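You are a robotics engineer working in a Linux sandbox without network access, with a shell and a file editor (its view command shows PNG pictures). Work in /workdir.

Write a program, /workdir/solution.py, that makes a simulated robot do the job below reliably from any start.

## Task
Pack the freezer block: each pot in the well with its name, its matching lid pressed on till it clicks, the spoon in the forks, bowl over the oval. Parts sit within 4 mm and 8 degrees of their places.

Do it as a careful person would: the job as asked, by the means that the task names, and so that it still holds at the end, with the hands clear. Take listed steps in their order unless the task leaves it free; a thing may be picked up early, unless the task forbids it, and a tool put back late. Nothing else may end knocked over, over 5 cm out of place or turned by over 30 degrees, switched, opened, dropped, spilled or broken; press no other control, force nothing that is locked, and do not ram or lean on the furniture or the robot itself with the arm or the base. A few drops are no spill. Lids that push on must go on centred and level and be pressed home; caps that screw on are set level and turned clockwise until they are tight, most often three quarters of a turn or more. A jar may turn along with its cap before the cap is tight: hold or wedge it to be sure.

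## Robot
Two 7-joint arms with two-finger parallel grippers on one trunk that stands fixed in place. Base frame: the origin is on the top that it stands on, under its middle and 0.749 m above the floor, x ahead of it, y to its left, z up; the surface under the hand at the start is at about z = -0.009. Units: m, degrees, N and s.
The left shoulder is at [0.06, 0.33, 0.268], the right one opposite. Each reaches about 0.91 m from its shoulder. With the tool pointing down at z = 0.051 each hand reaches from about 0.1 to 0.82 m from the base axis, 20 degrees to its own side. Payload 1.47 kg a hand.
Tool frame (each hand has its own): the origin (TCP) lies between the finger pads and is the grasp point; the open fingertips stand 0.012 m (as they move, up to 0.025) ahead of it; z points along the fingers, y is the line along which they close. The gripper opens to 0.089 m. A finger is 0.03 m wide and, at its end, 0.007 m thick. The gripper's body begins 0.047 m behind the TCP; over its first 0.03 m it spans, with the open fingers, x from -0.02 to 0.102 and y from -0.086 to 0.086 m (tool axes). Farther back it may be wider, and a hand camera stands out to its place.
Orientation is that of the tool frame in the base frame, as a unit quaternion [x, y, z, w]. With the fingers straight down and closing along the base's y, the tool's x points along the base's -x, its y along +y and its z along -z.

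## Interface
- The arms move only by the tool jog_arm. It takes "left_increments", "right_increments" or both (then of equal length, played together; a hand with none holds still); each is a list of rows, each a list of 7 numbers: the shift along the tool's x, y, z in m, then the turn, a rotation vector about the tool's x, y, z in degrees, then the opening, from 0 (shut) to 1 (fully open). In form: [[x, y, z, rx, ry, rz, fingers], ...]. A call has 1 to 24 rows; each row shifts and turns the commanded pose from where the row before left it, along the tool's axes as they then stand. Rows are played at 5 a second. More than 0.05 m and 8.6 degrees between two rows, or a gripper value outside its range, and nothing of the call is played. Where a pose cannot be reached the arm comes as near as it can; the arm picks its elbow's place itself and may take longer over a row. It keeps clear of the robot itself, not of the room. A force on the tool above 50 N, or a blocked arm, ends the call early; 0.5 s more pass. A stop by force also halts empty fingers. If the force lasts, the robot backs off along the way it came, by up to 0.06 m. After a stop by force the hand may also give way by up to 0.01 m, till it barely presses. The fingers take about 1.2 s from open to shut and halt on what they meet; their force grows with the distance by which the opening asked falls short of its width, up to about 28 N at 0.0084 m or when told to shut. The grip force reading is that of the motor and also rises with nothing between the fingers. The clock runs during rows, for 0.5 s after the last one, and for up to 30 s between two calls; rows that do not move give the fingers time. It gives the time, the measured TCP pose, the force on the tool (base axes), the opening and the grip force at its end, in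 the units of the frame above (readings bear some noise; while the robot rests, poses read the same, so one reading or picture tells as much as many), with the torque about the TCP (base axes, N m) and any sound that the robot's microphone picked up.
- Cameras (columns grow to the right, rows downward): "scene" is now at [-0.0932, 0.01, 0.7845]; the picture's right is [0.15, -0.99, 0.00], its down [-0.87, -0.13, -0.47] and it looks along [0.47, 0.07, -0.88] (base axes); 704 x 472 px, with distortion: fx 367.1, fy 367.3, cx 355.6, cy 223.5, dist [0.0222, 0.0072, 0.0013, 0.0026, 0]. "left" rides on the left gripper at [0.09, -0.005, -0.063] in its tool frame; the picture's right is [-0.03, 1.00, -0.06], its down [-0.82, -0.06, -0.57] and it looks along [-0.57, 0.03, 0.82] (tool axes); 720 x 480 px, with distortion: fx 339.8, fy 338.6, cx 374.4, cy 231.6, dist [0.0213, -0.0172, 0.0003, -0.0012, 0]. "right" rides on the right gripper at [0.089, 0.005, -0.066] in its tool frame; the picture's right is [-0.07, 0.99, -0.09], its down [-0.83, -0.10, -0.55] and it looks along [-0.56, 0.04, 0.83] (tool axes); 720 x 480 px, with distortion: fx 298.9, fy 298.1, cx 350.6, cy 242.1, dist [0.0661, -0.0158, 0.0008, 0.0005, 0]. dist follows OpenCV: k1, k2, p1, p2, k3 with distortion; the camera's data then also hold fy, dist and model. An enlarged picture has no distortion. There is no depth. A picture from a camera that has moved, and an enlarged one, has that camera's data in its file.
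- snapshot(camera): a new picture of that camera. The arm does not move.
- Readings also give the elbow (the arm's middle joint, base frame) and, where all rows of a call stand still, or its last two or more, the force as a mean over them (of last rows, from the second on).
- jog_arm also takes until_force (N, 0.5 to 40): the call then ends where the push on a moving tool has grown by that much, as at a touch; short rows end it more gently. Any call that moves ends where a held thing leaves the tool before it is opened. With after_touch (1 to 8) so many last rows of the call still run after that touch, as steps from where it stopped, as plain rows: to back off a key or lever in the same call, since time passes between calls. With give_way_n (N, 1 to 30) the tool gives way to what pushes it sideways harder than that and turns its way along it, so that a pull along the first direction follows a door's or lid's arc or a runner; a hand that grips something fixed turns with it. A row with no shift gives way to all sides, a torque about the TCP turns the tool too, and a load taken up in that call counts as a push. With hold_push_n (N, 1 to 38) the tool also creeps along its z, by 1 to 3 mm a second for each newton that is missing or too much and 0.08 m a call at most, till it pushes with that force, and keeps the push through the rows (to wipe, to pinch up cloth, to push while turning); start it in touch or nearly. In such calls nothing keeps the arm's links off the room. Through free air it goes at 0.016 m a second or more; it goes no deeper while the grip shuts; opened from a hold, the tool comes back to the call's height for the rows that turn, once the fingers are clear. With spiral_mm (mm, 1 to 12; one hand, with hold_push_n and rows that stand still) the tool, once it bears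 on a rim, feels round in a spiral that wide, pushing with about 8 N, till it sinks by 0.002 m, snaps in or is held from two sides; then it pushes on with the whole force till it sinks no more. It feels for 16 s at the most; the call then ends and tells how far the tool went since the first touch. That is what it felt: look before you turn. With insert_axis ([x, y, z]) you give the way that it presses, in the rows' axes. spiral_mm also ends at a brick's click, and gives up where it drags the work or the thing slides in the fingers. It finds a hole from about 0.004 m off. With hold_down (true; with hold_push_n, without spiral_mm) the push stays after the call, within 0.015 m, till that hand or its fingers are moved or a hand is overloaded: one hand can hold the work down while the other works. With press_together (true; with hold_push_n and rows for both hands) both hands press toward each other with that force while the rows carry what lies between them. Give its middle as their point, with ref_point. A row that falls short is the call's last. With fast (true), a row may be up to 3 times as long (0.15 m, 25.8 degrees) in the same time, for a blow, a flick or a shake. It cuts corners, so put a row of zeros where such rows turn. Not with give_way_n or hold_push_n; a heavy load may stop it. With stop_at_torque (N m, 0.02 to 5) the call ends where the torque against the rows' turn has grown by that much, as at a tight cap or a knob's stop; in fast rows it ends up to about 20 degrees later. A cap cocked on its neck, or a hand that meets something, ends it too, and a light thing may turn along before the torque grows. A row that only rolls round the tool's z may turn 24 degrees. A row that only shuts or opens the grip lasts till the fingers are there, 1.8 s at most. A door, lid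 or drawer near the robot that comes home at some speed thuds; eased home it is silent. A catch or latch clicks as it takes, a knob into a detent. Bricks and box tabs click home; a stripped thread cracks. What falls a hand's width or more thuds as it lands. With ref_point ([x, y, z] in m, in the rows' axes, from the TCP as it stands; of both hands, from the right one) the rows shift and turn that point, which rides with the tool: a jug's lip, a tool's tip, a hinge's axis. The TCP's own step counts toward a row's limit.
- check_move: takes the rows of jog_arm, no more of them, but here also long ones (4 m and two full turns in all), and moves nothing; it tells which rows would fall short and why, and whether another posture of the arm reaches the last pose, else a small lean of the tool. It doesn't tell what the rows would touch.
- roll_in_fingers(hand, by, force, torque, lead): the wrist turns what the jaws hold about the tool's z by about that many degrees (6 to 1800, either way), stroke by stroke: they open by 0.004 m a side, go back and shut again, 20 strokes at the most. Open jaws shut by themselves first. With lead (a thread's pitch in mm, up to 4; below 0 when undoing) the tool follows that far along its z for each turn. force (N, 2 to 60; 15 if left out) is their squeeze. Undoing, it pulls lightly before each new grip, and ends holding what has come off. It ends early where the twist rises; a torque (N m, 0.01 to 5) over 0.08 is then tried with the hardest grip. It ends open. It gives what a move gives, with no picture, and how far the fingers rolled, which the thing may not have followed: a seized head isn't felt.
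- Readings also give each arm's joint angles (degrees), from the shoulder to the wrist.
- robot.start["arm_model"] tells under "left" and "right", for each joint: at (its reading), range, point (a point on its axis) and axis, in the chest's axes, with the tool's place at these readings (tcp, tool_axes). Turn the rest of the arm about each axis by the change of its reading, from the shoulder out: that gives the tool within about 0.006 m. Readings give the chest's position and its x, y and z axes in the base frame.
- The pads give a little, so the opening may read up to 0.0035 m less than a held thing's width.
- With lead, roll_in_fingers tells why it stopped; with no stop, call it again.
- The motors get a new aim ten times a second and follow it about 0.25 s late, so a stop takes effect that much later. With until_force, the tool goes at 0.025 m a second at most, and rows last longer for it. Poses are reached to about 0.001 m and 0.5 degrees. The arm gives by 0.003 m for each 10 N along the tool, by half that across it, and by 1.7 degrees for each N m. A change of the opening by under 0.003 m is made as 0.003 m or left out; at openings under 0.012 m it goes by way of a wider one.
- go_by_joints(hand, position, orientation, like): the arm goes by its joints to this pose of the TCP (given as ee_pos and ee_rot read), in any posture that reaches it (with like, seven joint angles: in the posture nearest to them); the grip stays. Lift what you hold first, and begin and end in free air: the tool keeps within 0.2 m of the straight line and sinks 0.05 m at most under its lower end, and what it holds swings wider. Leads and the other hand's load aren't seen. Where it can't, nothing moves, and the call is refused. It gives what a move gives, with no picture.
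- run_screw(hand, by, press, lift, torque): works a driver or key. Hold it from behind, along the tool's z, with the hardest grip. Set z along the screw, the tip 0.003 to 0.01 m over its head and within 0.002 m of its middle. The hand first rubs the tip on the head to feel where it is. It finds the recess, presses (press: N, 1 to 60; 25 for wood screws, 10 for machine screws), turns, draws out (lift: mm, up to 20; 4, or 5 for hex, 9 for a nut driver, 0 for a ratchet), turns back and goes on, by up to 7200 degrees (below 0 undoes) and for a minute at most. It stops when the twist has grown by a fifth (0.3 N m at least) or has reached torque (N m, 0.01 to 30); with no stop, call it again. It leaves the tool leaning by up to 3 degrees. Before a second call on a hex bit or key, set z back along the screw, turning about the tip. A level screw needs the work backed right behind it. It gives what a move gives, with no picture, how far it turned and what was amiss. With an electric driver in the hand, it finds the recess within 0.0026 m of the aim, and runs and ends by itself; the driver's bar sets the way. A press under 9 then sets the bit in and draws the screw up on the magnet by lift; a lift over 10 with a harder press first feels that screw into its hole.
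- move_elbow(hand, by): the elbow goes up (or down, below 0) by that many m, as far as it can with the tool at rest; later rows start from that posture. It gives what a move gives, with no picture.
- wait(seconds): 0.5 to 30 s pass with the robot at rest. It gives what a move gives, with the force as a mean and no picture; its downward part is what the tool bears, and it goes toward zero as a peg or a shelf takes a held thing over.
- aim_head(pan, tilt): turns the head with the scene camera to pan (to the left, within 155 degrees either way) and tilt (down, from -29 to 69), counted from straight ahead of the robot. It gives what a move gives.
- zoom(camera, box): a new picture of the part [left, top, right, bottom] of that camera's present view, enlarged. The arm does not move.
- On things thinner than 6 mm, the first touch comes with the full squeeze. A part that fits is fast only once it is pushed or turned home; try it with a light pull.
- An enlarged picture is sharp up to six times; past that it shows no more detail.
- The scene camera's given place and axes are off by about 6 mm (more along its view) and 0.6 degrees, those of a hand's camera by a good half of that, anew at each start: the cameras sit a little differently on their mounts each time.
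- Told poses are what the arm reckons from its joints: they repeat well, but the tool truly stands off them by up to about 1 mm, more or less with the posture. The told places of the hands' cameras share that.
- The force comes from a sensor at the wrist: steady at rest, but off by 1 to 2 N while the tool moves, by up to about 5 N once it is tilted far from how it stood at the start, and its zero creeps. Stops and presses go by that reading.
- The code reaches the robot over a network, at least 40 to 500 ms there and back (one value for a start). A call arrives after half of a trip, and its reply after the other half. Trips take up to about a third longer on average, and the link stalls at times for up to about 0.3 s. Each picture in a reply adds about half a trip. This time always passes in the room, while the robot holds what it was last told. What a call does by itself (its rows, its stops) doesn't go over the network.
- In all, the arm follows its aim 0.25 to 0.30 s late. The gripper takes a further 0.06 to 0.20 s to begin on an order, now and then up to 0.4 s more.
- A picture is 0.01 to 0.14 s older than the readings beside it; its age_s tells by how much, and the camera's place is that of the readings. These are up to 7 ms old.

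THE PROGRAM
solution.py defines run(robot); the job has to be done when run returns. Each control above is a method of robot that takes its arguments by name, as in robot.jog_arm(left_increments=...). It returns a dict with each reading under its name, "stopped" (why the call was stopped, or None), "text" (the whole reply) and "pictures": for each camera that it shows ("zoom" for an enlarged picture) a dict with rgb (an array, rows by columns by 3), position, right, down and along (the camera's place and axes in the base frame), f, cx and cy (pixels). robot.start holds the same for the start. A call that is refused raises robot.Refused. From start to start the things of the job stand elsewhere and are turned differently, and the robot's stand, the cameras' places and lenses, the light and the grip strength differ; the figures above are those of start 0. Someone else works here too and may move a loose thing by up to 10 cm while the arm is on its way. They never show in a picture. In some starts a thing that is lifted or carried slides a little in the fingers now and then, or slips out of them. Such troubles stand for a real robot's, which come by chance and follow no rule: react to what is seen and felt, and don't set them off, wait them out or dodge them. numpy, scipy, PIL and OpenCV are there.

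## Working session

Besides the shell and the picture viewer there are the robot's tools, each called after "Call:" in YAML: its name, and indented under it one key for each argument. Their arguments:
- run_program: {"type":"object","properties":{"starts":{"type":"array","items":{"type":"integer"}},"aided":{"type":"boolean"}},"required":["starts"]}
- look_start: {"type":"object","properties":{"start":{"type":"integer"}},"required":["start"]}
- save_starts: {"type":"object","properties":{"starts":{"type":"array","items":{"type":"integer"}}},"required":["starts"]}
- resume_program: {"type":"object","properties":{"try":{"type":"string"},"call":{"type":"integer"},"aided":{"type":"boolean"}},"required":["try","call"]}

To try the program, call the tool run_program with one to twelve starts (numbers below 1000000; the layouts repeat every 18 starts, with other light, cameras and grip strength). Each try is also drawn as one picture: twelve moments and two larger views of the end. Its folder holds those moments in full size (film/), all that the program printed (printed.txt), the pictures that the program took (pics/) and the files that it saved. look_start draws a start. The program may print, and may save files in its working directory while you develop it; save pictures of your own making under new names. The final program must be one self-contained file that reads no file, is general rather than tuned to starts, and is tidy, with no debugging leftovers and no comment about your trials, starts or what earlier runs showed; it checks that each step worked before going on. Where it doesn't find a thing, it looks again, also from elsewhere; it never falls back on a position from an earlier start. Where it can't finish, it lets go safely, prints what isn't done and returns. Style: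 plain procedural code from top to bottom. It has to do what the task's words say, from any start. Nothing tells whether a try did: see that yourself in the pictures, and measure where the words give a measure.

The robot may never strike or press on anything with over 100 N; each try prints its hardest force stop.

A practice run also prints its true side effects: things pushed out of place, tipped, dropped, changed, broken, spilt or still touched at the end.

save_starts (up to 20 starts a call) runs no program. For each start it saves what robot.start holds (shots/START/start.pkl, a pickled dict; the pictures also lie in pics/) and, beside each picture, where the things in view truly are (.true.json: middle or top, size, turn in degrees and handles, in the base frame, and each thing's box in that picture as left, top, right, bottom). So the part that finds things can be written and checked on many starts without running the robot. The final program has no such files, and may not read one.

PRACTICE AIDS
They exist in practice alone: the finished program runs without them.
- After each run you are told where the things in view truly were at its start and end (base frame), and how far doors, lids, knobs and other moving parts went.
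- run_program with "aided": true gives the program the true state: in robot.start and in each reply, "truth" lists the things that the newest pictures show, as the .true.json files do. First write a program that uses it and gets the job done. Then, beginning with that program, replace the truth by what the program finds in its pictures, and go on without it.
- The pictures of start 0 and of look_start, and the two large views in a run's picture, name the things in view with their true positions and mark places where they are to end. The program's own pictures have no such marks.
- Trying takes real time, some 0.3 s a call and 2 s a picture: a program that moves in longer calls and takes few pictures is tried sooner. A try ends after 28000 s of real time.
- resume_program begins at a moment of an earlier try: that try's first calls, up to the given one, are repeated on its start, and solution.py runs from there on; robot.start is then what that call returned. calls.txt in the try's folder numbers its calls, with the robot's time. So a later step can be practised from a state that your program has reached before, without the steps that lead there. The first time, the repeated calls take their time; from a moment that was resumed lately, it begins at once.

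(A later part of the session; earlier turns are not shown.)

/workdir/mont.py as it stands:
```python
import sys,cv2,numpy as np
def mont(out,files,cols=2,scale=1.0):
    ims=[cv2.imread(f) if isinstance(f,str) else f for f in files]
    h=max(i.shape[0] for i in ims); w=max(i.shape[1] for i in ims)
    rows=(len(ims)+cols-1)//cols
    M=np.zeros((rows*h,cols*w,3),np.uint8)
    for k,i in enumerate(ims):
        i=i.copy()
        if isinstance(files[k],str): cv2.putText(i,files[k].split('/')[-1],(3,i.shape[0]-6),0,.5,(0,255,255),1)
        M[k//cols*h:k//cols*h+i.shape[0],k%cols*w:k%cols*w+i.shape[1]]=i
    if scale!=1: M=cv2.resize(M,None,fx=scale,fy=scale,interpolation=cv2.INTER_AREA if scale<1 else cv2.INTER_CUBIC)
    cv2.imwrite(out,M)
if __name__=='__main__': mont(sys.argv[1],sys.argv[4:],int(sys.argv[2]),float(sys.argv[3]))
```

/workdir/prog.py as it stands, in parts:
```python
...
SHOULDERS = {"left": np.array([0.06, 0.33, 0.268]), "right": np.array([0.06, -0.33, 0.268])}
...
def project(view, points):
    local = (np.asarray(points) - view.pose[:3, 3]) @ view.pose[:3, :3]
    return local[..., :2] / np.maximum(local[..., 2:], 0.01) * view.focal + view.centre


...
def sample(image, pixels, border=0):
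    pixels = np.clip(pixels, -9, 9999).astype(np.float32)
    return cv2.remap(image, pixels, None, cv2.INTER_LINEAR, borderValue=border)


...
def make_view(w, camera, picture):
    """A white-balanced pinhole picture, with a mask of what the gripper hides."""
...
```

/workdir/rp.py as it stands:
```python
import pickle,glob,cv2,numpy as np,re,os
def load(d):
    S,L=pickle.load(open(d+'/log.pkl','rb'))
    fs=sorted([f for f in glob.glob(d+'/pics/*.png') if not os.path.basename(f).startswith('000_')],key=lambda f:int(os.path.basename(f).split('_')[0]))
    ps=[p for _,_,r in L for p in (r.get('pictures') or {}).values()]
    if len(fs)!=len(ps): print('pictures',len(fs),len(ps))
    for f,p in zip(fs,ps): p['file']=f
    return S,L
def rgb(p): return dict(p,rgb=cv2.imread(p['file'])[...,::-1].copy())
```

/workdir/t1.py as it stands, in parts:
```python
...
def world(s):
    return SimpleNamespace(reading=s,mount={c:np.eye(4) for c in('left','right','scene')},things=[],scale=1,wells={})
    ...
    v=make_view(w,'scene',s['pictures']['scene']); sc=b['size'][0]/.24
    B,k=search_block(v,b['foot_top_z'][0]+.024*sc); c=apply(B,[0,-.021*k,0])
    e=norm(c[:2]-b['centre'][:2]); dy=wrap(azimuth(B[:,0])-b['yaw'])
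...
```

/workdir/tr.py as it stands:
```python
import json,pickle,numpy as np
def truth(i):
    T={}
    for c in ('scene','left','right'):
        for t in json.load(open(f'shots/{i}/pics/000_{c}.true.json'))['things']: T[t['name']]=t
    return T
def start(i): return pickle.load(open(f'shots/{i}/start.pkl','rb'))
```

```bash
cd /workdir && sed -n '230,640p' runs/014_start18/log.txt | grep -v ' survey ' | grep -v '  sight' | cut -c1-210 | head -230
```

```text
344 488s    move False {} right [347.1, -420.9, 441.7] w88.8 F[0.5, -0.9, 1.2] J[-152, 45, 161, 119, -27, 95, 37] off [-145.9, -225.3, 290.8]
344 488s   pick False right [347.1, -420.9, 441.7] w88.8 F[0.5, -0.9, 1.2] J[-152, 45, 161, 119, -27, 95, 37]
345 488s PLAN beetroot lid ('right', [17.24, 0.45, 0.02, -27.24, 0.0, -0.0, 0.0])
347 492s    STOP stopped in row 3 (right hand): the arm was blocked (forearm on something outside); the commanded pose is now the measured one
347 492s    move False {} right [347.1, -422.0, 441.2] w88.8 F[0.1, -1.2, 1.0] J[-156, 44, 162, 119, -25, 94, 36] off [-145.9, -226.4, 290.3]
347 492s   pick False right [347.1, -422.0, 441.2] w88.8 F[0.1, -1.2, 1.0] J[-156, 44, 162, 119, -25, 94, 36]
348 492s PLAN beetroot lid ('right', [17.24, 0.45, 0.02, 32.76, 0.0, 0.0, -0.0])
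350 496s    STOP stopped in row 3 (right hand): the arm was blocked (forearm on something outside); the commanded pose is now the measured one
350 496s    move False {} right [356.5, -415.6, 426.8] w88.8 F[-0.2, -0.9, 1.0] J[-156, 44, 162, 121, -25, 92, 33] off [-136.5, -220.0, 275.9]
350 496s   pick False right [356.5, -415.6, 426.8] w88.8 F[-0.2, -0.9, 1.0] J[-156, 44, 162, 121, -25, 92, 33]
351 496s PLAN beetroot lid ('right', [17.24, 0.45, 0.02, -57.24, 0.0, 0.0, -0.0])
353 499s    STOP stopped in row 4 (right hand): the arm was blocked; the commanded pose is now the measured one
353 499s    move False {} right [371.4, -404.1, 398.4] w88.8 F[0.6, -1.1, 0.8] J[-149, 43, 158, 124, -26, 89, 39] off [-121.6, -208.5, 247.5]
353 499s   pick False right [371.4, -404.1, 398.4] w88.8 F[0.6, -1.1, 0.8] J[-149, 43, 158, 124, -26, 89, 39]
354 499s PLAN beetroot lid ('right', [17.24, 0.45, 0.02, 62.76, 0.0, 0.0, 0.0])
356 503s    STOP stopped in row 3 (right hand): the arm was blocked (forearm on something outside); the commanded pose is now the measured one
356 503s    move False {} right [373.0, -404.8, 396.7] w88.8 F[0.2, -0.7, 1.0] J[-152, 42, 159, 124, -25, 88, 37] off [-120.0, -209.2, 245.8]
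356 503s   pick False right [373.0, -404.8, 396.7] w88.8 F[0.2, -0.7, 1.0] J[-152, 42, 159, 124, -25, 88, 37]
357 503s PLAN beetroot lid ('right', [17.24, 0.45, 0.02, -87.24, 0.0, 0.0, -0.0])
359 506s    STOP stopped in row 4 (right hand): the arm was blocked; the commanded pose is now the measured one
359 506s    move False {} right [388.4, -388.6, 364.1] w88.8 F[0.2, -0.9, 1.1] J[-146, 39, 155, 126, -26, 86, 47] off [-104.6, -193.0, 213.2]
359 506s   pick False right [388.4, -388.6, 364.1] w88.8 F[0.2, -0.9, 1.1] J[-146, 39, 155, 126, -26, 86, 47]
360 506s PLAN beetroot lid ('right', [17.24, 0.45, 0.02, 92.76, 0.0, 0.0, 0.0])
362 510s    STOP stopped in row 3 (right hand): the arm was blocked (forearm on something outside); the commanded pose is now the measured one
362 510s    move False {} right [389.8, -388.1, 362.7] w88.8 F[0.3, -0.6, 1.0] J[-149, 38, 157, 127, -25, 85, 44] off [-103.2, -192.5, 211.8]
362 510s   pick False right [389.8, -388.1, 362.7] w88.8 F[0.3, -0.6, 1.0] J[-149, 38, 157, 127, -25, 85, 44]
363 510s PLAN beetroot lid ('right', [17.24, 0.45, 0.02, 2.76, 0.0, 0.0, 0.0])
366 514s   track beetroot lid [491.8, -196.6, -3.0] tilt 0.0 err [-0.2, -0.6, -0.0] truetilt 0 0.06
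368 517s   track beetroot lid [492.0, -196.4, -3.0] tilt 0.0 err [-0.0, -0.4, -0.0] truetilt 0 0.03
369 520s    move True {'until_force': 6} right [492.0, -196.0, 15.5] w64.8 F[0.0, -0.4, 1.3] J[-126, -24, 145, 131, 26, 32, -22] off [0.0, 0.4, 0.2]
370 522s   pick True right [492.3, -196.1, 15.9] w52.4 F[-0.4, 0.0, 1.9] J[-126, -24, 145, 132, 26, 31, -22]
371 522s   held [1.5, 0.0, 17.3] change [1.9, -0.1, -1.7] 0.4 beetroot lid [493.7, -195.6, -1.4] tilt 0.4 err [1.7, 0.4, 1.6] truetilt 0 0.01
381 532s   held [-0.7, -0.2, 19.2] change [-2.1, -0.2, 2.0] 0.6 beetroot lid [376.1, 67.7, 64.4] tilt 0.5 err [0.1, -0.3, -0.6] truetilt 1 0.02
381 532s   block True [334.3, 150.7, 15.2] -89.3
382 534s    move True {'until_force': 8} right [377.1, 69.8, 75.7] w52.4 F[-0.2, -0.4, 1.3] J[-101, -22, 151, 119, 15, 41, -9] off [-0.1, -0.4, 0.5]
383 536s    move False {'until_force': 9, 'give_way_n': 2} right [377.4, 70.0, 66.1] w52.4 F[-0.6, -0.9, 2.2] J[-101, -23, 152, 119, 16, 40, -10] off [0.2, -0.1, 4.9]
383 536s   insert True off seat [0.2, -0.2, 0.9]
390 547s    move False {'until_force': 3} right [376.8, 69.6, 78.1] w14.0 F[-0.4, -0.6, 1.5] J[-100, -22, 150, 118, 16, 44, -5] off [-0.1, -0.4, 15.0]
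390 547s   touch right 1.0
391 550s    HEARD snap
391 550s    move False {'until_force': 20} right [377.2, 70.1, 77.2] w14.0 F[-0.5, -0.8, 2.3] J[-99, -23, 149, 118, 17, 44, -5] off [0.4, 0.5, 19.1]
393 552s   press True True
393 552s PACKED beetroot lid [376.9, 70.0, 45.9] tilt 0.0 err [-1.1, 0.0, -0.1] truetilt 0
394 552s    short fall short: row 21, 22 (row 21: the arm is stretched; short by 0.059 m and 2.0 degrees; another posture of the arm reaches the last pose)
395 552s    short fall short: row 21, 22, 23 (row 21: the arm is stretched; short by 0.105 m and 2.0 degrees; another posture of the arm reaches the last pose)
396 552s    short fall short: row 12, 21, 22 (row 12: the arm would meet the robot's body; short by 0.022 m and 0.0 degrees; another posture of the arm reaches the last pose)
397 552s    short fall short: row 12, 21, 22, 23 (row 12: the arm would meet the robot's body; short by 0.022 m and 0.0 degrees; another posture of the arm reaches the last pose)
398 552s    short fall short: row 12, 20, 21, 22, 23 (row 12: the arm would meet the robot's body; short by 0.022 m and 0.0 degrees; another posture of the arm reaches the last pose)
399 552s    short fall short: row 21, 22, 23 (row 21: the arm is stretched; short by 0.101 m and 16.0 degrees; another posture of the arm reaches the last pose)
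400 559s    STOP stopped in row 15 (right hand): the arm was blocked (forearm on something outside); the commanded pose is now the measured one
400 559s    move False {} right [451.7, -251.5, 402.3] w14.0 F[0.0, -1.1, 1.3] J[-116, 33, 144, 114, -23, 82, 23] off [98.0, 185.4, -197.7]
401 559s    short fall short: row 10, 11, 12, 13, 14, 15, 16, 17 (row 10: the arm would meet the other arm; short by 0.006 m and 0.0 degrees; another posture of the arm reaches the last po
402 559s    short fall short: row 18, 19 (row 18: the arm is stretched; short by 0.077 m and 3.0 degrees; another posture of the arm reaches the last pose)
403 562s    STOP stopped in row 3 (right hand): the arm was blocked; the commanded pose is now the measured one
403 562s    move False {} right [449.3, -251.7, 408.5] w14.0 F[-0.4, -0.7, 1.0] J[-120, 32, 147, 114, -22, 81, 22] off [95.6, 185.2, -191.5]
404 562s    short fall short: row 10, 11, 12, 13, 14, 15, 16, 17 (row 10: the arm would meet the other arm; short by 0.011 m and 0.0 degrees; another posture of the arm reaches the last po
405 562s PLAN pumpkin lid ('right', [5.36, 0.23, 0.02, -155.36, -0.0, 10.0, 0.0])
407 564s    STOP stopped in row 5 (right hand): the arm was blocked; the commanded pose is now the measured one
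407 564s    move False {} right [438.1, -269.3, 385.8] w14.0 F[-0.1, -0.8, 1.3] J[-125, 34, 150, 120, -24, 80, 36] off [187.8, 60.8, 234.9]
407 564s   pick False right [438.1, -269.3, 385.8] w14.0 F[-0.1, -0.8, 1.3] J[-125, 34, 150, 120, -24, 80, 36]
408 564s    short fall short: row 9, 18, 19 (row 9: the arm would meet the robot's body; short by 0.008 m and 0.0 degrees; another posture of the arm reaches the last pose)
409 564s    short fall short: row 9, 17, 18, 19, 20 (row 9: the arm would meet the robot's body; short by 0.008 m and 0.0 degrees; another posture of the arm reaches the last pose)
410 564s    short fall short: row 9, 10, 18, 19 (row 9: the arm would meet the robot's body; short by 0.054 m and 0.0 degrees; another posture of the arm reaches the last pose)
411 564s    short fall short: row 9, 10, 18, 19, 20 (row 9: the arm would meet the robot's body; short by 0.054 m and 0.0 degrees; another posture of the arm reaches the last pose)
412 564s    short fall short: row 9, 10, 17, 18, 19, 20 (row 9: the arm would meet the robot's body; short by 0.054 m and 0.0 degrees; another posture of the arm reaches the last pose)
413 564s    short fall short: row 9, 18, 19, 20 (row 9: the arm would meet the robot's body; short by 0.008 m and 0.0 degrees; another posture of the arm reaches the last pose)
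414 570s    STOP stopped in row 3 (right hand): the arm was blocked (forearm on something outside); the commanded pose is now the measured one
414 570s    move False {} right [436.1, -275.3, 395.7] w14.0 F[-0.2, -1.3, 0.7] J[-129, 33, 153, 118, -23, 81, 34] off [82.4, 161.6, -204.3]
415 570s    short fall short: row 11, 12, 13, 14, 15, 16 (row 11: the arm would meet the other arm; short by 0.101 m and 3.0 degrees; another posture of the arm reaches the last pose)
416 570s    short fall short: row 18, 19 (row 18: the arm is stretched; short by 0.076 m and 3.0 degrees; another posture of the arm reaches the last pose)
417 572s    STOP stopped in row 4 (right hand): the arm was blocked (forearm on something outside); the commanded pose is now the measured one
417 572s    move False {} right [432.2, -295.3, 418.5] w14.0 F[0.2, -1.1, 1.2] J[-134, 34, 155, 116, -22, 83, 32] off [78.5, 141.6, -181.5]
418 572s PLAN pumpkin lid ('left', [-70.4, 0.68, 0.02, 100.4, -0.0, -10.0, -0.0])
419 575s    STOP stopped in row 5 (right hand): the arm was blocked; the commanded pose is now the measured one
419 575s    move False {} right [416.4, -344.0, 471.7] w14.0 F[0.2, -1.1, 1.3] J[-141, 36, 158, 110, -22, 89, 27] off [62.7, 92.9, -128.3]
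423 584s   track pumpkin lid [250.3, -329.4, -3.0] tilt 0.0 err [0.3, -0.4, -0.0] truetilt 0 0.07
425 587s   track pumpkin lid [250.5, -329.0, -3.0] tilt 0.0 err [0.5, 0.0, -0.0] truetilt 0 0.04
426 590s    move True {'until_force': 6} left [249.6, -329.4, 17.7] w64.4 F[-0.5, 0.0, 0.1] J[-77, -77, 113, 63, 77, 79, 73] off [0.4, 0.4, -0.1]
427 592s   pick True left [249.8, -329.4, 18.0] w52.0 F[-0.5, -0.2, 0.4] J[-77, -77, 113, 63, 77, 79, 73]
428 592s   held [5.7, -0.0, 19.4] change [1.2, 0.0, -1.2] 0.6 pumpkin lid [251.8, -328.3, -2.0] tilt 0.6 err [1.8, 0.7, 1.0] truetilt 0 0.01
444 612s   held [3.8, -0.0, 20.3] change [-1.9, 0.0, 1.0] 0.1 pumpkin lid [291.9, 232.5, 65.1] tilt 0.3 err [-0.1, -0.5, 0.1] truetilt 1 0.08
444 612s   block True [335.0, 150.9, 15.2] -89.31
445 614s    move True {'until_force': 8} left [292.7, 232.0, 77.1] w52.0 F[-0.4, -0.1, -0.2] J[-47, -65, 76, 158, 59, 76, -63] off [0.5, 0.1, 0.4]
446 617s    move False {'until_force': 9, 'give_way_n': 2} left [292.3, 232.4, 67.8] w52.0 F[-0.5, 0.1, 1.4] J[-47, -64, 78, 158, 60, 75, -63] off [-0.0, 0.5, 5.2]
446 617s   insert True off seat [0.1, 0.5, 1.2]
453 628s    move False {'until_force': 3} left [292.7, 232.0, 78.4] w14.0 F[-0.5, 0.2, 1.1] J[-23, -42, 56, 168, 47, 50, -55] off [0.3, 0.4, 15.3]
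453 628s   touch left 1.3
454 630s    HEARD snap
454 630s    move False {'until_force': 20} left [293.1, 231.8, 76.9] w14.0 F[-0.6, 0.3, 1.5] J[-23, -42, 56, 168, 47, 49, -55] off [0.4, -0.2, 18.5]
456 633s   press True True
456 633s PACKED pumpkin lid [292.4, 231.6, 45.9] tilt 0.0 err [-0.6, -0.4, -0.1] truetilt 0
458 636s PLAN lentil lid ('left', [-79.52, 0.5, 0.02, 119.52, -0.0, -10.0, -0.0])
461 641s   track lentil lid [117.8, -185.8, -3.0] tilt 0.0 err [-0.2, 0.2, -0.0] truetilt 0 0.04
463 644s   track lentil lid [118.0, -185.4, -3.0] tilt 0.0 err [0.0, 0.6, -0.0] truetilt 0 0.02
464 647s    move True {'until_force': 6} left [117.2, -186.7, 17.2] w65.2 F[-0.3, -0.2, 0.0] J[-51, -40, 130, 118, 60, 44, 80] off [0.4, -0.3, -0.6]
465 649s   pick True left [117.2, -186.6, 17.2] w52.8 F[-0.3, -0.3, 0.4] J[-51, -40, 130, 118, 60, 44, 80]
466 649s   held [5.3, -0.0, 19.7] change [0.4, 0.4, -0.0] 0.3 lentil lid [118.6, -185.5, -3.1] tilt 0.3 err [0.6, 0.5, -0.1] truetilt 0 0.04
481 661s   held [2.0, 0.9, 21.5] change [-3.3, 0.9, 1.8] 1.3 lentil lid [291.5, 72.3, 64.2] tilt 1.2 err [-1.5, 1.3, -0.8] truetilt 0 0.14
481 661s   block True [334.3, 150.9, 15.2] -89.35
482 663s    move True {'until_force': 8} left [295.8, 68.3, 77.5] w52.8 F[-0.6, 0.1, -0.2] J[-54, -3, 102, 142, 4, 48, -4] off [0.0, 0.1, 0.1]
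483 666s    move False {'until_force': 9, 'give_way_n': 2} left [296.2, 67.0, 68.0] w52.8 F[-1.0, 0.2, 1.6] J[-57, -8, 106, 142, 11, 47, -10] off [0.4, -1.2, 4.7]
483 666s   insert True off seat [0.5, -1.2, 0.7]
490 676s    move False {'until_force': 3} left [294.1, 68.9, 78.3] w14.0 F[-0.4, 0.0, 0.9] J[-66, 17, 111, 151, -26, 38, 22] off [0.5, -0.3, 15.2]
490 676s   touch left 1.2
491 679s    HEARD snap
491 679s    move False {'until_force': 20} left [293.8, 68.6, 77.0] w14.0 F[-1.0, 0.6, 1.9] J[-65, 16, 110, 151, -26, 37, 22] off [-0.3, -0.3, 18.7]
493 681s   press True True
493 681s PACKED lentil lid [293.6, 69.2, 45.9] tilt 0.0 err [-0.4, 0.2, -0.1] truetilt 0
494 681s PLAN spoon ('left', [-68.24, 0.62, 0.02, 68.52, 0.0, 0.0, -0.0])
497 685s   track spoon [262.3, -243.0, -2.0] tilt 0.0 err [0.3, -0.0, -0.0] truetilt 0 yawerr 0.4 0.13
499 688s   track spoon [261.8, -243.3, -2.0] tilt 0.0 err [-0.2, -0.3, -0.0] truetilt 0 yawerr 0.4 0.1
500 691s    move True {'until_force': 6} left [287.0, -243.6, 18.7] w26.0 F[-0.4, -0.3, 0.1] J[-78, -54, 135, 88, 44, 56, 44] off [-0.1, -0.5, 0.7]
501 693s   pick True left [286.9, -243.6, 18.8] w14.4 F[-0.5, -0.2, 0.2] J[-78, -54, 135, 88, 44, 56, 44]
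502 693s   held [-26.1, -0.2, 22.5] change [-0.9, 0.4, 1.8] 1.5 spoon [260.9, -243.7, -3.8] tilt 1.5 err [-1.1, 0.3, -1.8] truetilt 0 yawerr -0.5 0.21
517 706s   held [-26.4, 1.2, 22.4] change [-0.4, 1.4, -0.1] 3.0 spoon [225.6, 149.7, 49.8] tilt 2.9 err [-1.4, 1.7, -2.2] truetilt 1 yawerr -0.1 0.36
517 706s   block True [334.7, 151.2, 15.2] -89.31
518 708s    move True {'until_force': 8} left [229.7, 123.2, 63.0] w14.0 F[-0.5, 0.0, 0.2] J[-78, 37, 117, 167, -49, 43, -5] off [-0.0, -0.9, 0.3]
519 711s    move True {'until_force': 9, 'give_way_n': 2} left [229.1, 124.0, 44.2] w14.0 F[-2.3, -0.3, 4.1] J[-74, 32, 112, 167, -51, 38, -5] off [-0.6, 0.1, 2.7]
519 711s   insert True off seat [-0.7, 0.2, -0.9]
522 715s   looks False [0.1, 1.8, -2.1] spoon [228.2, 151.7, 20.2] tilt 5.6 err [-0.8, 2.7, -1.8] truetilt 0 yawerr 0.1 0.65
534 740s   INSPECT False spoon ? 1.6
535 747s    STOP stopped in row 20 (right hand): the arm was blocked (forearm on something outside); the commanded pose is now the measured one
535 747s    move False {} right [397.0, -203.4, 439.3] w88.4 F[0.0, -0.9, 0.7] J[-112, 34, 147, 109, -14, 90, -21] off [43.3, 233.5, -160.7]
552 767s   INSPECT False spoon ? 1.74
553 775s    STOP stopped in row 20 (right hand): the arm was blocked (forearm on something outside); the commanded pose is now the measured one
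553 775s    move False {} right [400.2, -221.1, 454.5] w88.4 F[-0.1, -0.9, 0.8] J[-120, 33, 151, 108, -13, 91, -18] off [46.5, 215.8, -145.5]
563 782s    STOP stopped in row 4 (right hand): the arm was blocked (forearm on something outside); the commanded pose is now the measured one
563 782s    move False {} right [402.0, -247.4, 473.3] w88.4 F[-0.2, -0.9, 0.6] J[-122, 35, 151, 105, -14, 92, -12] off [48.3, 189.5, -126.7]
568 792s    STOP stopped in row 3 (right hand): the arm was blocked; the commanded pose is now the measured one
568 792s    move False {} right [402.7, -254.8, 480.4] w88.4 F[-0.5, -0.9, 0.8] J[-127, 34, 154, 105, -13, 92, -12] off [49.0, 182.1, -119.6]
575 805s   INSPECT False spoon ? 1.39
594 834s   INSPECT False spoon ? 0.9
594 834s FAILED spoon ?
597 842s PLAN tomato lid ('right', [-5.53, 0.27, 0.02, -94.47, 0.0, 0.0, 0.0])
599 845s    STOP stopped in row 4 (right hand): the arm was blocked (forearm on something outside); the commanded pose is now the measured one
599 845s    move False {} right [349.5, -439.1, 568.7] w88.4 F[0.0, -1.3, 1.4] J[-145, 38, 159, 92, -28, 106, 30] off [21.1, -83.1, 417.8]
599 845s   pick False right [349.5, -439.1, 568.7] w88.4 F[0.0, -1.3, 1.4] J[-145, 38, 159, 92, -28, 106, 30]
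600 845s PLAN tomato lid ('right', [-5.53, 0.27, 0.02, -124.47, 0.0, 0.0, 0.0])
602 848s    STOP stopped in row 3 (right hand): the arm was blocked (forearm on something outside); the commanded pose is now the measured one
602 848s    move False {} right [349.1, -439.0, 556.9] w88.4 F[-0.1, -1.2, 1.4] J[-145, 39, 159, 95, -28, 106, 32] off [20.7, -83.0, 406.0]
602 848s   pick False right [349.1, -439.0, 556.9] w88.4 F[-0.1, -1.2, 1.4] J[-145, 39, 159, 95, -28, 106, 32]
603 848s    short fall short: row 15, 16, 17, 18, 19, 20, 21, 22 (row 15: the arm would meet the robot's body; short by 0.032 m and 1.0 degrees; another posture of the arm reaches the last
604 848s PLAN tomato lid ('right', [-5.53, 0.27, 0.02, -64.47, 0.0, 0.0, -0.0])
606 852s    STOP stopped in row 3 (right hand): the arm was blocked (forearm on something outside); the commanded pose is now the measured one
606 852s    move False {} right [349.5, -433.6, 545.0] w88.4 F[0.2, -1.7, 0.9] J[-150, 38, 161, 98, -26, 104, 32] off [21.1, -77.6, 394.1]
606 852s   pick False right [349.5, -433.6, 545.0] w88.4 F[0.2, -1.7, 0.9] J[-150, 38, 161, 98, -26, 104, 32]
607 852s    short fall short: row 15, 16, 17, 18, 19, 20, 21, 22 (row 15: the arm would meet the robot's body; short by 0.029 m and 1.0 degrees; another posture of the arm reaches the last
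608 852s    short fall short: row 15, 16, 17, 18, 19, 20, 21, 22 (row 15: the arm would meet the robot's body; short by 0.029 m and 3.0 degrees; another posture of the arm reaches the last
609 852s PLAN tomato lid ('right', [-5.53, 0.27, 0.02, -94.47, 0.0, 0.0, 0.0])
611 857s    STOP stopped in row 3 (right hand): the arm was blocked (forearm on something outside); the commanded pose is now the measured one
611 857s    move False {} right [346.7, -431.7, 523.0] w88.4 F[0.2, -1.5, 1.6] J[-151, 40, 162, 103, -27, 102, 37] off [18.3, -75.7, 372.1]
611 857s   pick False right [346.7, -431.7, 523.0] w88.4 F[0.2, -1.5, 1.6] J[-151, 40, 162, 103, -27, 102, 37]
612 857s    short fall short: row 15, 16, 17, 18, 19, 20, 21, 22 (row 15: the arm would meet the robot's body; short by 0.041 m and 3.0 degrees; another posture of the arm reaches the last
613 857s    short fall short: row 15, 16, 17, 18, 19, 20, 21, 22 (row 15: the arm would meet the robot's body; short by 0.032 m and 1.0 degrees; another posture of the arm reaches the last
614 857s    short fall short: row 15, 16, 17, 18, 19, 20, 21, 22 (row 15: the arm would meet the robot's body; short by 0.032 m and 4.0 degrees; another posture of the arm reaches the last
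615 857s    short fall short: row 15, 16, 17, 18, 19, 20, 21, 22 (row 15: the arm would meet the robot's body; short by 0.041 m and 0.0 degrees; another posture of the arm reaches the last
616 857s    short fall short: row 15, 16, 17, 18, 19, 20, 21, 22 (row 15: the arm would meet the robot's body; short by 0.032 m and 5.0 degrees; another posture of the arm reaches the last
617 857s    short fall short: row 15, 16, 17, 18, 19, 20, 21, 22 (row 15: the arm would meet the robot's body; short by 0.041 m and 3.0 degrees; another posture of the arm reaches the last
618 857s PLAN tomato lid ('right', [1.09, 0.3, 0.02, 48.91, -0.0, -10.0, -0.0])
620 863s    STOP stopped in row 3 (right hand): the arm was blocked (forearm on something outside); the commanded pose is now the measured one
620 863s    move False {} right [348.0, -426.2, 508.0] w88.4 F[0.1, -1.3, 1.7] J[-152, 41, 162, 106, -25, 101, 34] off [20.6, -69.0, 357.1]
620 863s   pick False right [348.0, -426.2, 508.0] w88.4 F[0.1, -1.3, 1.7] J[-152, 41, 162, 106, -25, 101, 34]
621 863s    short fall short: row 15, 16, 17, 18, 19, 20, 21, 22 (row 15: the arm would meet the robot's body; short by 0.04 m and 3.0 degrees; another posture of the arm reaches the last 
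622 863s    short fall short: row 15, 16, 17, 18, 19, 20, 21, 22 (row 15: the arm would meet the robot's body; short by 0.039 m and 0.0 degrees; another posture of the arm reaches the last
623 863s PLAN tomato lid ('right', [-5.53, 0.27, 0.02, -4.47, 0.0, -0.0, 0.0])
625 867s    STOP stopped in row 3 (right hand): the arm was blocked (forearm on something outside); the commanded pose is now the measured one
625 867s    move False {} right [347.0, -422.0, 488.9] w88.4 F[0.3, -1.3, 1.7] J[-153, 42, 162, 109, -25, 99, 34] off [18.6, -66.0, 338.0]
625 867s   pick False right [347.0, -422.0, 488.9] w88.4 F[0.3, -1.3, 1.7] J[-153, 42, 162, 109, -25, 99, 34]
626 867s    short fall short: row 15, 16, 17, 18, 19, 20, 21, 22 (row 15: the arm would meet the robot's body; short by 0.043 m and 3.0 degrees; another posture of the arm reaches the last
627 867s    short fall short: row 15, 16, 17, 18, 19, 20, 21, 22 (row 15: the arm would meet the robot's body; short by 0.043 m and 0.0 degrees; another posture of the arm reaches the last
628 867s PLAN tomato lid ('right', [-5.53, 0.27, 0.02, 25.53, 0.0, 0.0, 0.0])
630 872s    STOP stopped in row 3 (right hand): the arm was blocked (forearm on something outside); the commanded pose is now the measured one
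630 872s    move False {} right [347.4, -417.9, 473.8] w88.4 F[0.0, -1.2, 1.2] J[-154, 42, 162, 112, -24, 98, 33] off [19.0, -61.9, 322.9]
630 872s   pick False right [347.4, -417.9, 473.8] w88.4 F[0.0, -1.2, 1.2] J[-154, 42, 162, 112, -24, 98, 33]
631 872s    short fall short: row 15, 16, 17, 18, 19, 20, 21, 22 (row 15: the arm would meet the robot's body; short by 0.043 m and 3.0 degrees; another posture of the arm reaches the last
632 872s    short fall short: row 15, 16, 17, 18, 19, 20, 21, 22 (row 15: the arm would meet the robot's body; short by 0.041 m and 0.0 degrees; another posture of the arm reaches the last
633 872s PLAN tomato lid ('right', [-5.53, 0.27, 0.02, -34.47, 0.0, 0.0, -0.0])
635 877s    STOP stopped in row 4 (right hand): the arm was blocked (forearm on something outside); the commanded pose is now the measured one
635 877s    move False {} right [345.4, -415.2, 450.2] w88.4 F[-0.3, -1.3, 1.2] J[-154, 44, 162, 117, -24, 96, 35] off [17.0, -59.2, 299.3]
635 877s   pick False right [345.4, -415.2, 450.2] w88.4 F[-0.3, -1.3, 1.2] J[-154, 44, 162, 117, -24, 96, 35]
636 877s    short fall short: row 15, 16, 17, 18, 19, 20, 21, 22 (row 15: the arm would meet the robot's body; short by 0.041 m and 3.0 degrees; another posture of the arm reaches the last
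637 877s    short fall short: row 15, 16, 17, 18, 19, 20, 21, 22 (row 15: the arm would meet the robot's body; short by 0.041 m and 0.0 degrees; another posture of the arm reaches the last
638 877s    short fall short: row 15, 16, 17, 18, 19, 20, 21, 22 (row 15: the arm would meet the robot's body; short by 0.041 m and 3.0 degrees; another posture of the arm reaches the last
639 877s PLAN tomato lid ('right', [-5.53, 0.27, 0.02, -124.47, 0.0, 0.0, 0.0])
641 883s    STOP stopped in row 5 (right hand): the arm was blocked (forearm on something outside); the commanded pose is now the measured one
641 883s    move False {} right [334.0, -414.3, 408.8] w88.4 F[0.3, -1.1, 1.5] J[-156, 45, 162, 124, -25, 95, 50] off [5.6, -58.3, 257.9]
641 883s   pick False right [334.0, -414.3, 408.8] w88.4 F[0.3, -1.1, 1.5] J[-156, 45, 162, 124, -25, 95, 50]
642 883s    short fall short: row 15, 16, 17, 18, 19, 20, 21, 22 (row 15: the arm would meet the robot's body; short by 0.04 m and 3.0 degrees; another posture of the arm reaches the last 
643 883s    short fall short: row 15, 16, 17, 18, 19, 20, 21, 22 (row 15: the arm would meet the robot's body; short by 0.04 m and 0.0 degrees; another posture of the arm reaches the last 
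644 883s    short fall short: row 15, 16, 17, 18, 19, 20, 21, 22 (row 15: the arm would meet the robot's body; short by 0.04 m and 3.0 degrees; another posture of the arm reaches the last 
645 883s    short fall short: row 15, 16, 17, 18, 19, 20, 21, 22 (row 15: the arm would meet the robot's body; short by 0.032 m and 1.0 degrees; another posture of the arm reaches the last
646 883s    short fall short: row 15, 16, 17, 18, 19, 20, 21, 22 (row 15: the arm would meet the robot's body; short by 0.032 m and 4.0 degrees; another posture of the arm reaches the last
647 883s    short fall short: row 15, 16, 17, 18, 19, 20, 21, 22 (row 15: the arm would meet the robot's body; short by 0.028 m and 2.0 degrees; another posture of the arm reaches the last
648 883s PLAN tomato lid ('right', [3.26, 0.27, 0.02, 86.74, 0.0, -10.0, -0.0])
650 890s    STOP stopped in row 4 (right hand): the arm was blocked (forearm on something outside); the commanded pose is now the measured one
650 890s    move False {} right [335.4, -409.1, 400.5] w88.4 F[0.3, -1.3, 1.0] J[-156, 45, 163, 125, -24, 94, 46] off [7.0, -51.5, 249.6]
650 890s   pick False right [335.4, -409.1, 400.5] w88.4 F[0.3, -1.3, 1.0] J[-156, 45, 163, 125, -24, 94, 46]
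651 890s    short fall short: row 15, 16, 17, 18, 19, 20, 21, 22 (row 15: the arm would meet the robot's body; short by 0.037 m and 5.0 degrees; another posture of the arm reaches the last
652 890s    short fall short: row 15, 16, 17, 18, 19, 20, 21, 22 (row 15: the arm would meet the robot's body; short by 0.032 m and 1.0 degrees; another posture of the arm reaches the last
653 890s    short fall short: row 15, 16, 17, 18, 19, 20, 21, 22 (row 15: the arm would meet the robot's body; short by 0.036 m and 2.0 degrees; another posture of the arm reaches the last
654 890s    short fall short: row 15, 16, 17, 18, 19, 20, 21, 22 (row 15: the arm would meet the robot's body; short by 0.032 m and 4.0 degrees; another posture of the arm reaches the last
655 890s    short fall short: row 15, 16, 17, 18, 19, 20, 21, 22 (row 15: the arm would meet the robot's body; short by 0.036 m and 1.0 degrees; another posture of the arm reaches the last
656 890s    short fall short: row 16, 17, 18 (row 16: the arm would meet the robot's body; short by 0.008 m and 0.0 degrees; another posture of the arm reaches the last pose)
657 890s    short fall short: row 15, 16, 17, 18, 19, 20, 21, 22 (row 15: the arm would meet the robot's body; short by 0.031 m and 5.0 degrees; another posture of the arm reaches the last
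658 890s PLAN tomato lid ('right', [1.09, 0.3, 0.02, 48.91, -0.0, -10.0, -0.0])
660 897s    STOP stopped in row 4 (right hand): the arm was blocked (forearm on something outside); the commanded pose is now the measured one
660 897s    move False {} right [337.2, -401.3, 386.1] w88.4 F[0.1, -1.4, 1.4] J[-156, 46, 163, 128, -23, 92, 43] off [9.8, -44.1, 235.2]
660 897s   pick False right [337.2, -401.3, 386.1] w88.4 F[0.1, -1.4, 1.4] J[-156, 46, 163, 128, -23, 92, 43]
661 897s    short fall short: row 15, 16, 17, 18, 19, 20, 21, 22 (row 15: the arm would meet the robot's body; short by 0.037 m and 5.0 degrees; another posture of the arm reaches the last
662 897s    short fall short: row 15, 16, 17, 18, 19, 20, 21, 22 (row 15: the arm would meet the robot's body; short by 0.037 m and 2.0 degrees; another posture of the arm reaches the last
663 897s PLAN tomato lid ('right', [-5.53, 0.27, 0.02, -64.47, 0.0, 0.0, -0.0])
665 902s    STOP stopped in row 4 (right hand): the arm was blocked (forearm on something outside); the commanded pose is now the measured one
665 902s    move False {} right [334.0, -399.0, 361.5] w88.4 F[0.0, -0.7, 1.4] J[-157, 46, 162, 132, -22, 90, 47] off [5.6, -43.0, 210.6]
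665 902s   pick False right [334.0, -399.0, 361.5] w88.4 F[0.0, -0.7, 1.4] J[-157, 46, 162, 132, -22, 90, 47]
665 902s FAILED tomato lid [328.4, -356.0, -3.0] tilt 0.0 err [1.4, -0.0, -0.0] truetilt 0
666 904s    STOP stopped in row 4 (right hand): the arm was blocked (forearm on something outside); the commanded pose is now the measured one
666 904s    move False {} right [336.3, -405.7, 386.1] w88.4 F[-0.1, -1.0, 1.6] J[-157, 46, 163, 128, -23, 92, 44] off [-17.4, 31.2, -213.9]
676 912s    STOP stopped in row 4 (right hand): the arm was blocked (forearm on something outside); the commanded pose is now the measured one
676 912s    move False {} right [338.4, -411.3, 410.5] w88.4 F[0.6, -1.2, 1.5] J[-157, 46, 163, 124, -24, 93, 42] off [-15.3, 25.6, -189.5]
680 920s    STOP stopped in row 4 (right hand): the arm was blocked (forearm on something outside); the commanded pose is now the measured one
680 920s    move False {} right [340.1, -415.1, 432.2] w88.4 F[0.1, -1.5, 1.3] J[-156, 45, 163, 121, -24, 95, 40] off [-13.6, 21.8, -167.8]
684 927s    STOP stopped in row 4 (right hand): the arm was blocked (forearm on something outside); the commanded pose is now the measured one
684 927s    move False {} right [342.1, -419.8, 456.4] w88.4 F[0.2, -1.4, 1.1] J[-152, 45, 162, 117, -27, 97, 39] off [-11.6, 17.1, -143.6]
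687 931s   INSPECT False spoon ? 1.84
689 940s    STOP stopped in row 3 (right hand): the arm was blocked (forearm on something outside); the commanded pose is now the measured one
689 940s    move False {} right [341.2, -420.7, 457.9] w88.4 F[0.5, -1.5, 1.3] J[-156, 44, 163, 116, -25, 96, 37] off [-12.5, 16.2, -142.1]
698 947s    STOP stopped in row 4 (right hand): the arm was blocked; the commanded pose is now the measured one
698 947s    move False {} right [343.7, -424.8, 484.4] w88.4 F[0.5, -1.8, 1.4] J[-155, 43, 163, 112, -25, 98, 34] off [-10.0, 12.1, -115.6]
702 954s    STOP stopped in row 4 (right hand): the arm was blocked (forearm on something outside); the commanded pose is now the measured one
702 954s    move False {} right [346.9, -428.1, 507.3] w88.4 F[0.2, -1.5, 1.3] J[-154, 42, 163, 107, -25, 99, 32] off [-6.8, 8.8, -92.7]
```

View /workdir/start0/pics/000_scene.png

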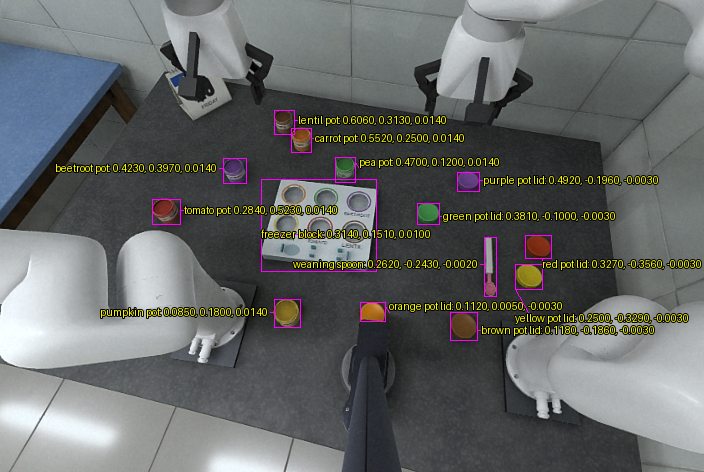

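```bash
cd /workdir && cat > q.py <<'EOF'
from rp import *
from mont import mont
S,L=load('runs/014_start18')
fs=[]
for n in (502,517,522,528,531,534):
    name,k,r=L[n-1]
    print(n,name,[p['file'] for p in (r.get('pictures') or {}).values()])
    fs+=[p['file'] for p in (r.get('pictures') or {}).values()]
mont('v/a.png',fs[:4],2,1)
EOF
python q.py
```

```text
502 snapshot ['runs/014_start18/pics/548_left.png']
517 snapshot ['runs/014_start18/pics/563_left.png']
522 snapshot ['runs/014_start18/pics/568_left.png']
528 snapshot ['runs/014_start18/pics/574_right.png']
531 snapshot ['runs/014_start18/pics/578_right.png']
534 snapshot ['runs/014_start18/pics/581_right.png']
```

View /workdir/v/a.png

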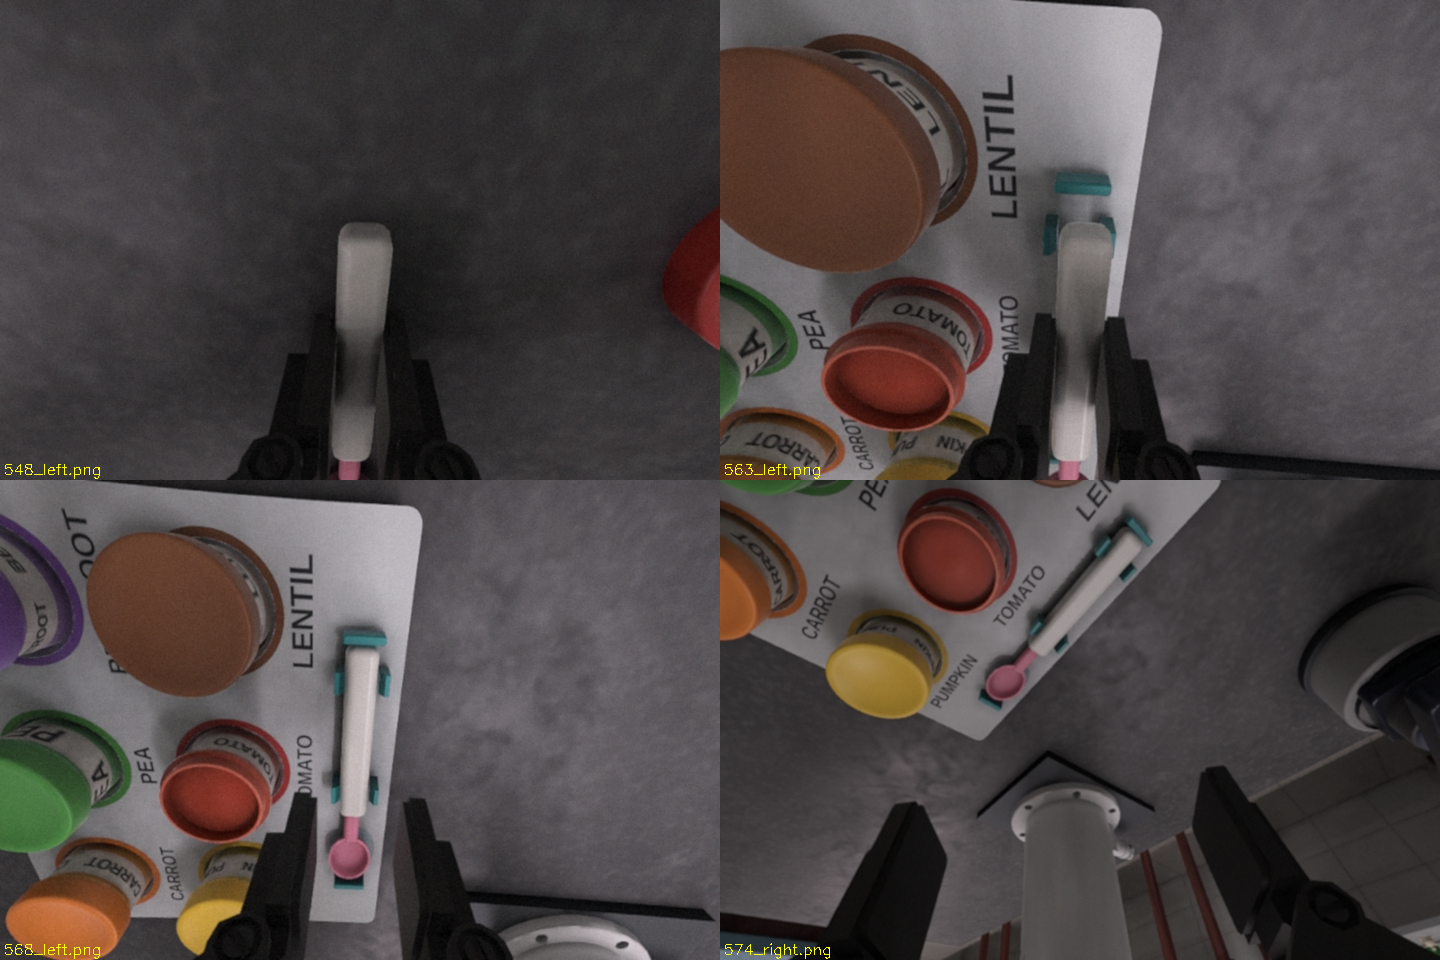

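```bash
cd /workdir && cat t1.py | head -30 && cat > q.py <<'EOF'
from prog import *
from tr import *
from t1 import world
from mont import mont
ims=[]
for i in range(18):
    s=start(i); w=world(s); v=make_view(w,'scene',s['pictures']['scene']); z=truth(i)['freezer block']['foot_top_z'][0]
    g=np.moveaxis(np.mgrid[1.0:-.6:-.005,1.0:-1.0:-.005],0,-1); g=np.dstack([g,np.full(g.shape[:2],z)])
    im=sample(v.rgb,project(v,g)); im=np.ascontiguousarray(np.clip(255*(im/255)**.7,0,255).astype(np.uint8)[...,::-1])
    px=lambda p:(int((1-p[1])/.005),int((1-p[0])/.005))
    for h in SHOULDERS:
        cv2.circle(im,px(SHOULDERS[h]),4,(0,0,255),-1); cv2.circle(im,px(s[h+'_ee_pos']),4,(0,255,0),-1); cv2.circle(im,px(s[h+'_elbow']),4,(255,0,0),-1)
    cv2.putText(im,'%d %s'%(i,s['head pan, tilt']),(5,20),0,.6,(0,255,255),2); ims.append(im)
mont('v/a.png',ims,5,1)
EOF
python q.py
```

```text
from p1 import *
from tr import *
import time,sys
def world(s):
    return SimpleNamespace(reading=s,mount={c:np.eye(4) for c in('left','right','scene')},things=[],scale=1,wells={})
if __name__=='__main__':
  for i in range(60):
    s=start(i); w=world(s); b=truth(i)['freezer block']; t=time.time()
    v=make_view(w,'scene',s['pictures']['scene']); sc=b['size'][0]/.24
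    B,k=search_block(v,b['foot_top_z'][0]+.024*sc); c=apply(B,[0,-.021*k,0])
    e=norm(c[:2]-b['centre'][:2]); dy=wrap(azimuth(B[:,0])-b['yaw'])
    if e>.02 or abs(dy)>3 or abs(k-sc)>.04: print(i,round(e*1e3),round(dy),round(k-sc,2),time.time()-t)
```

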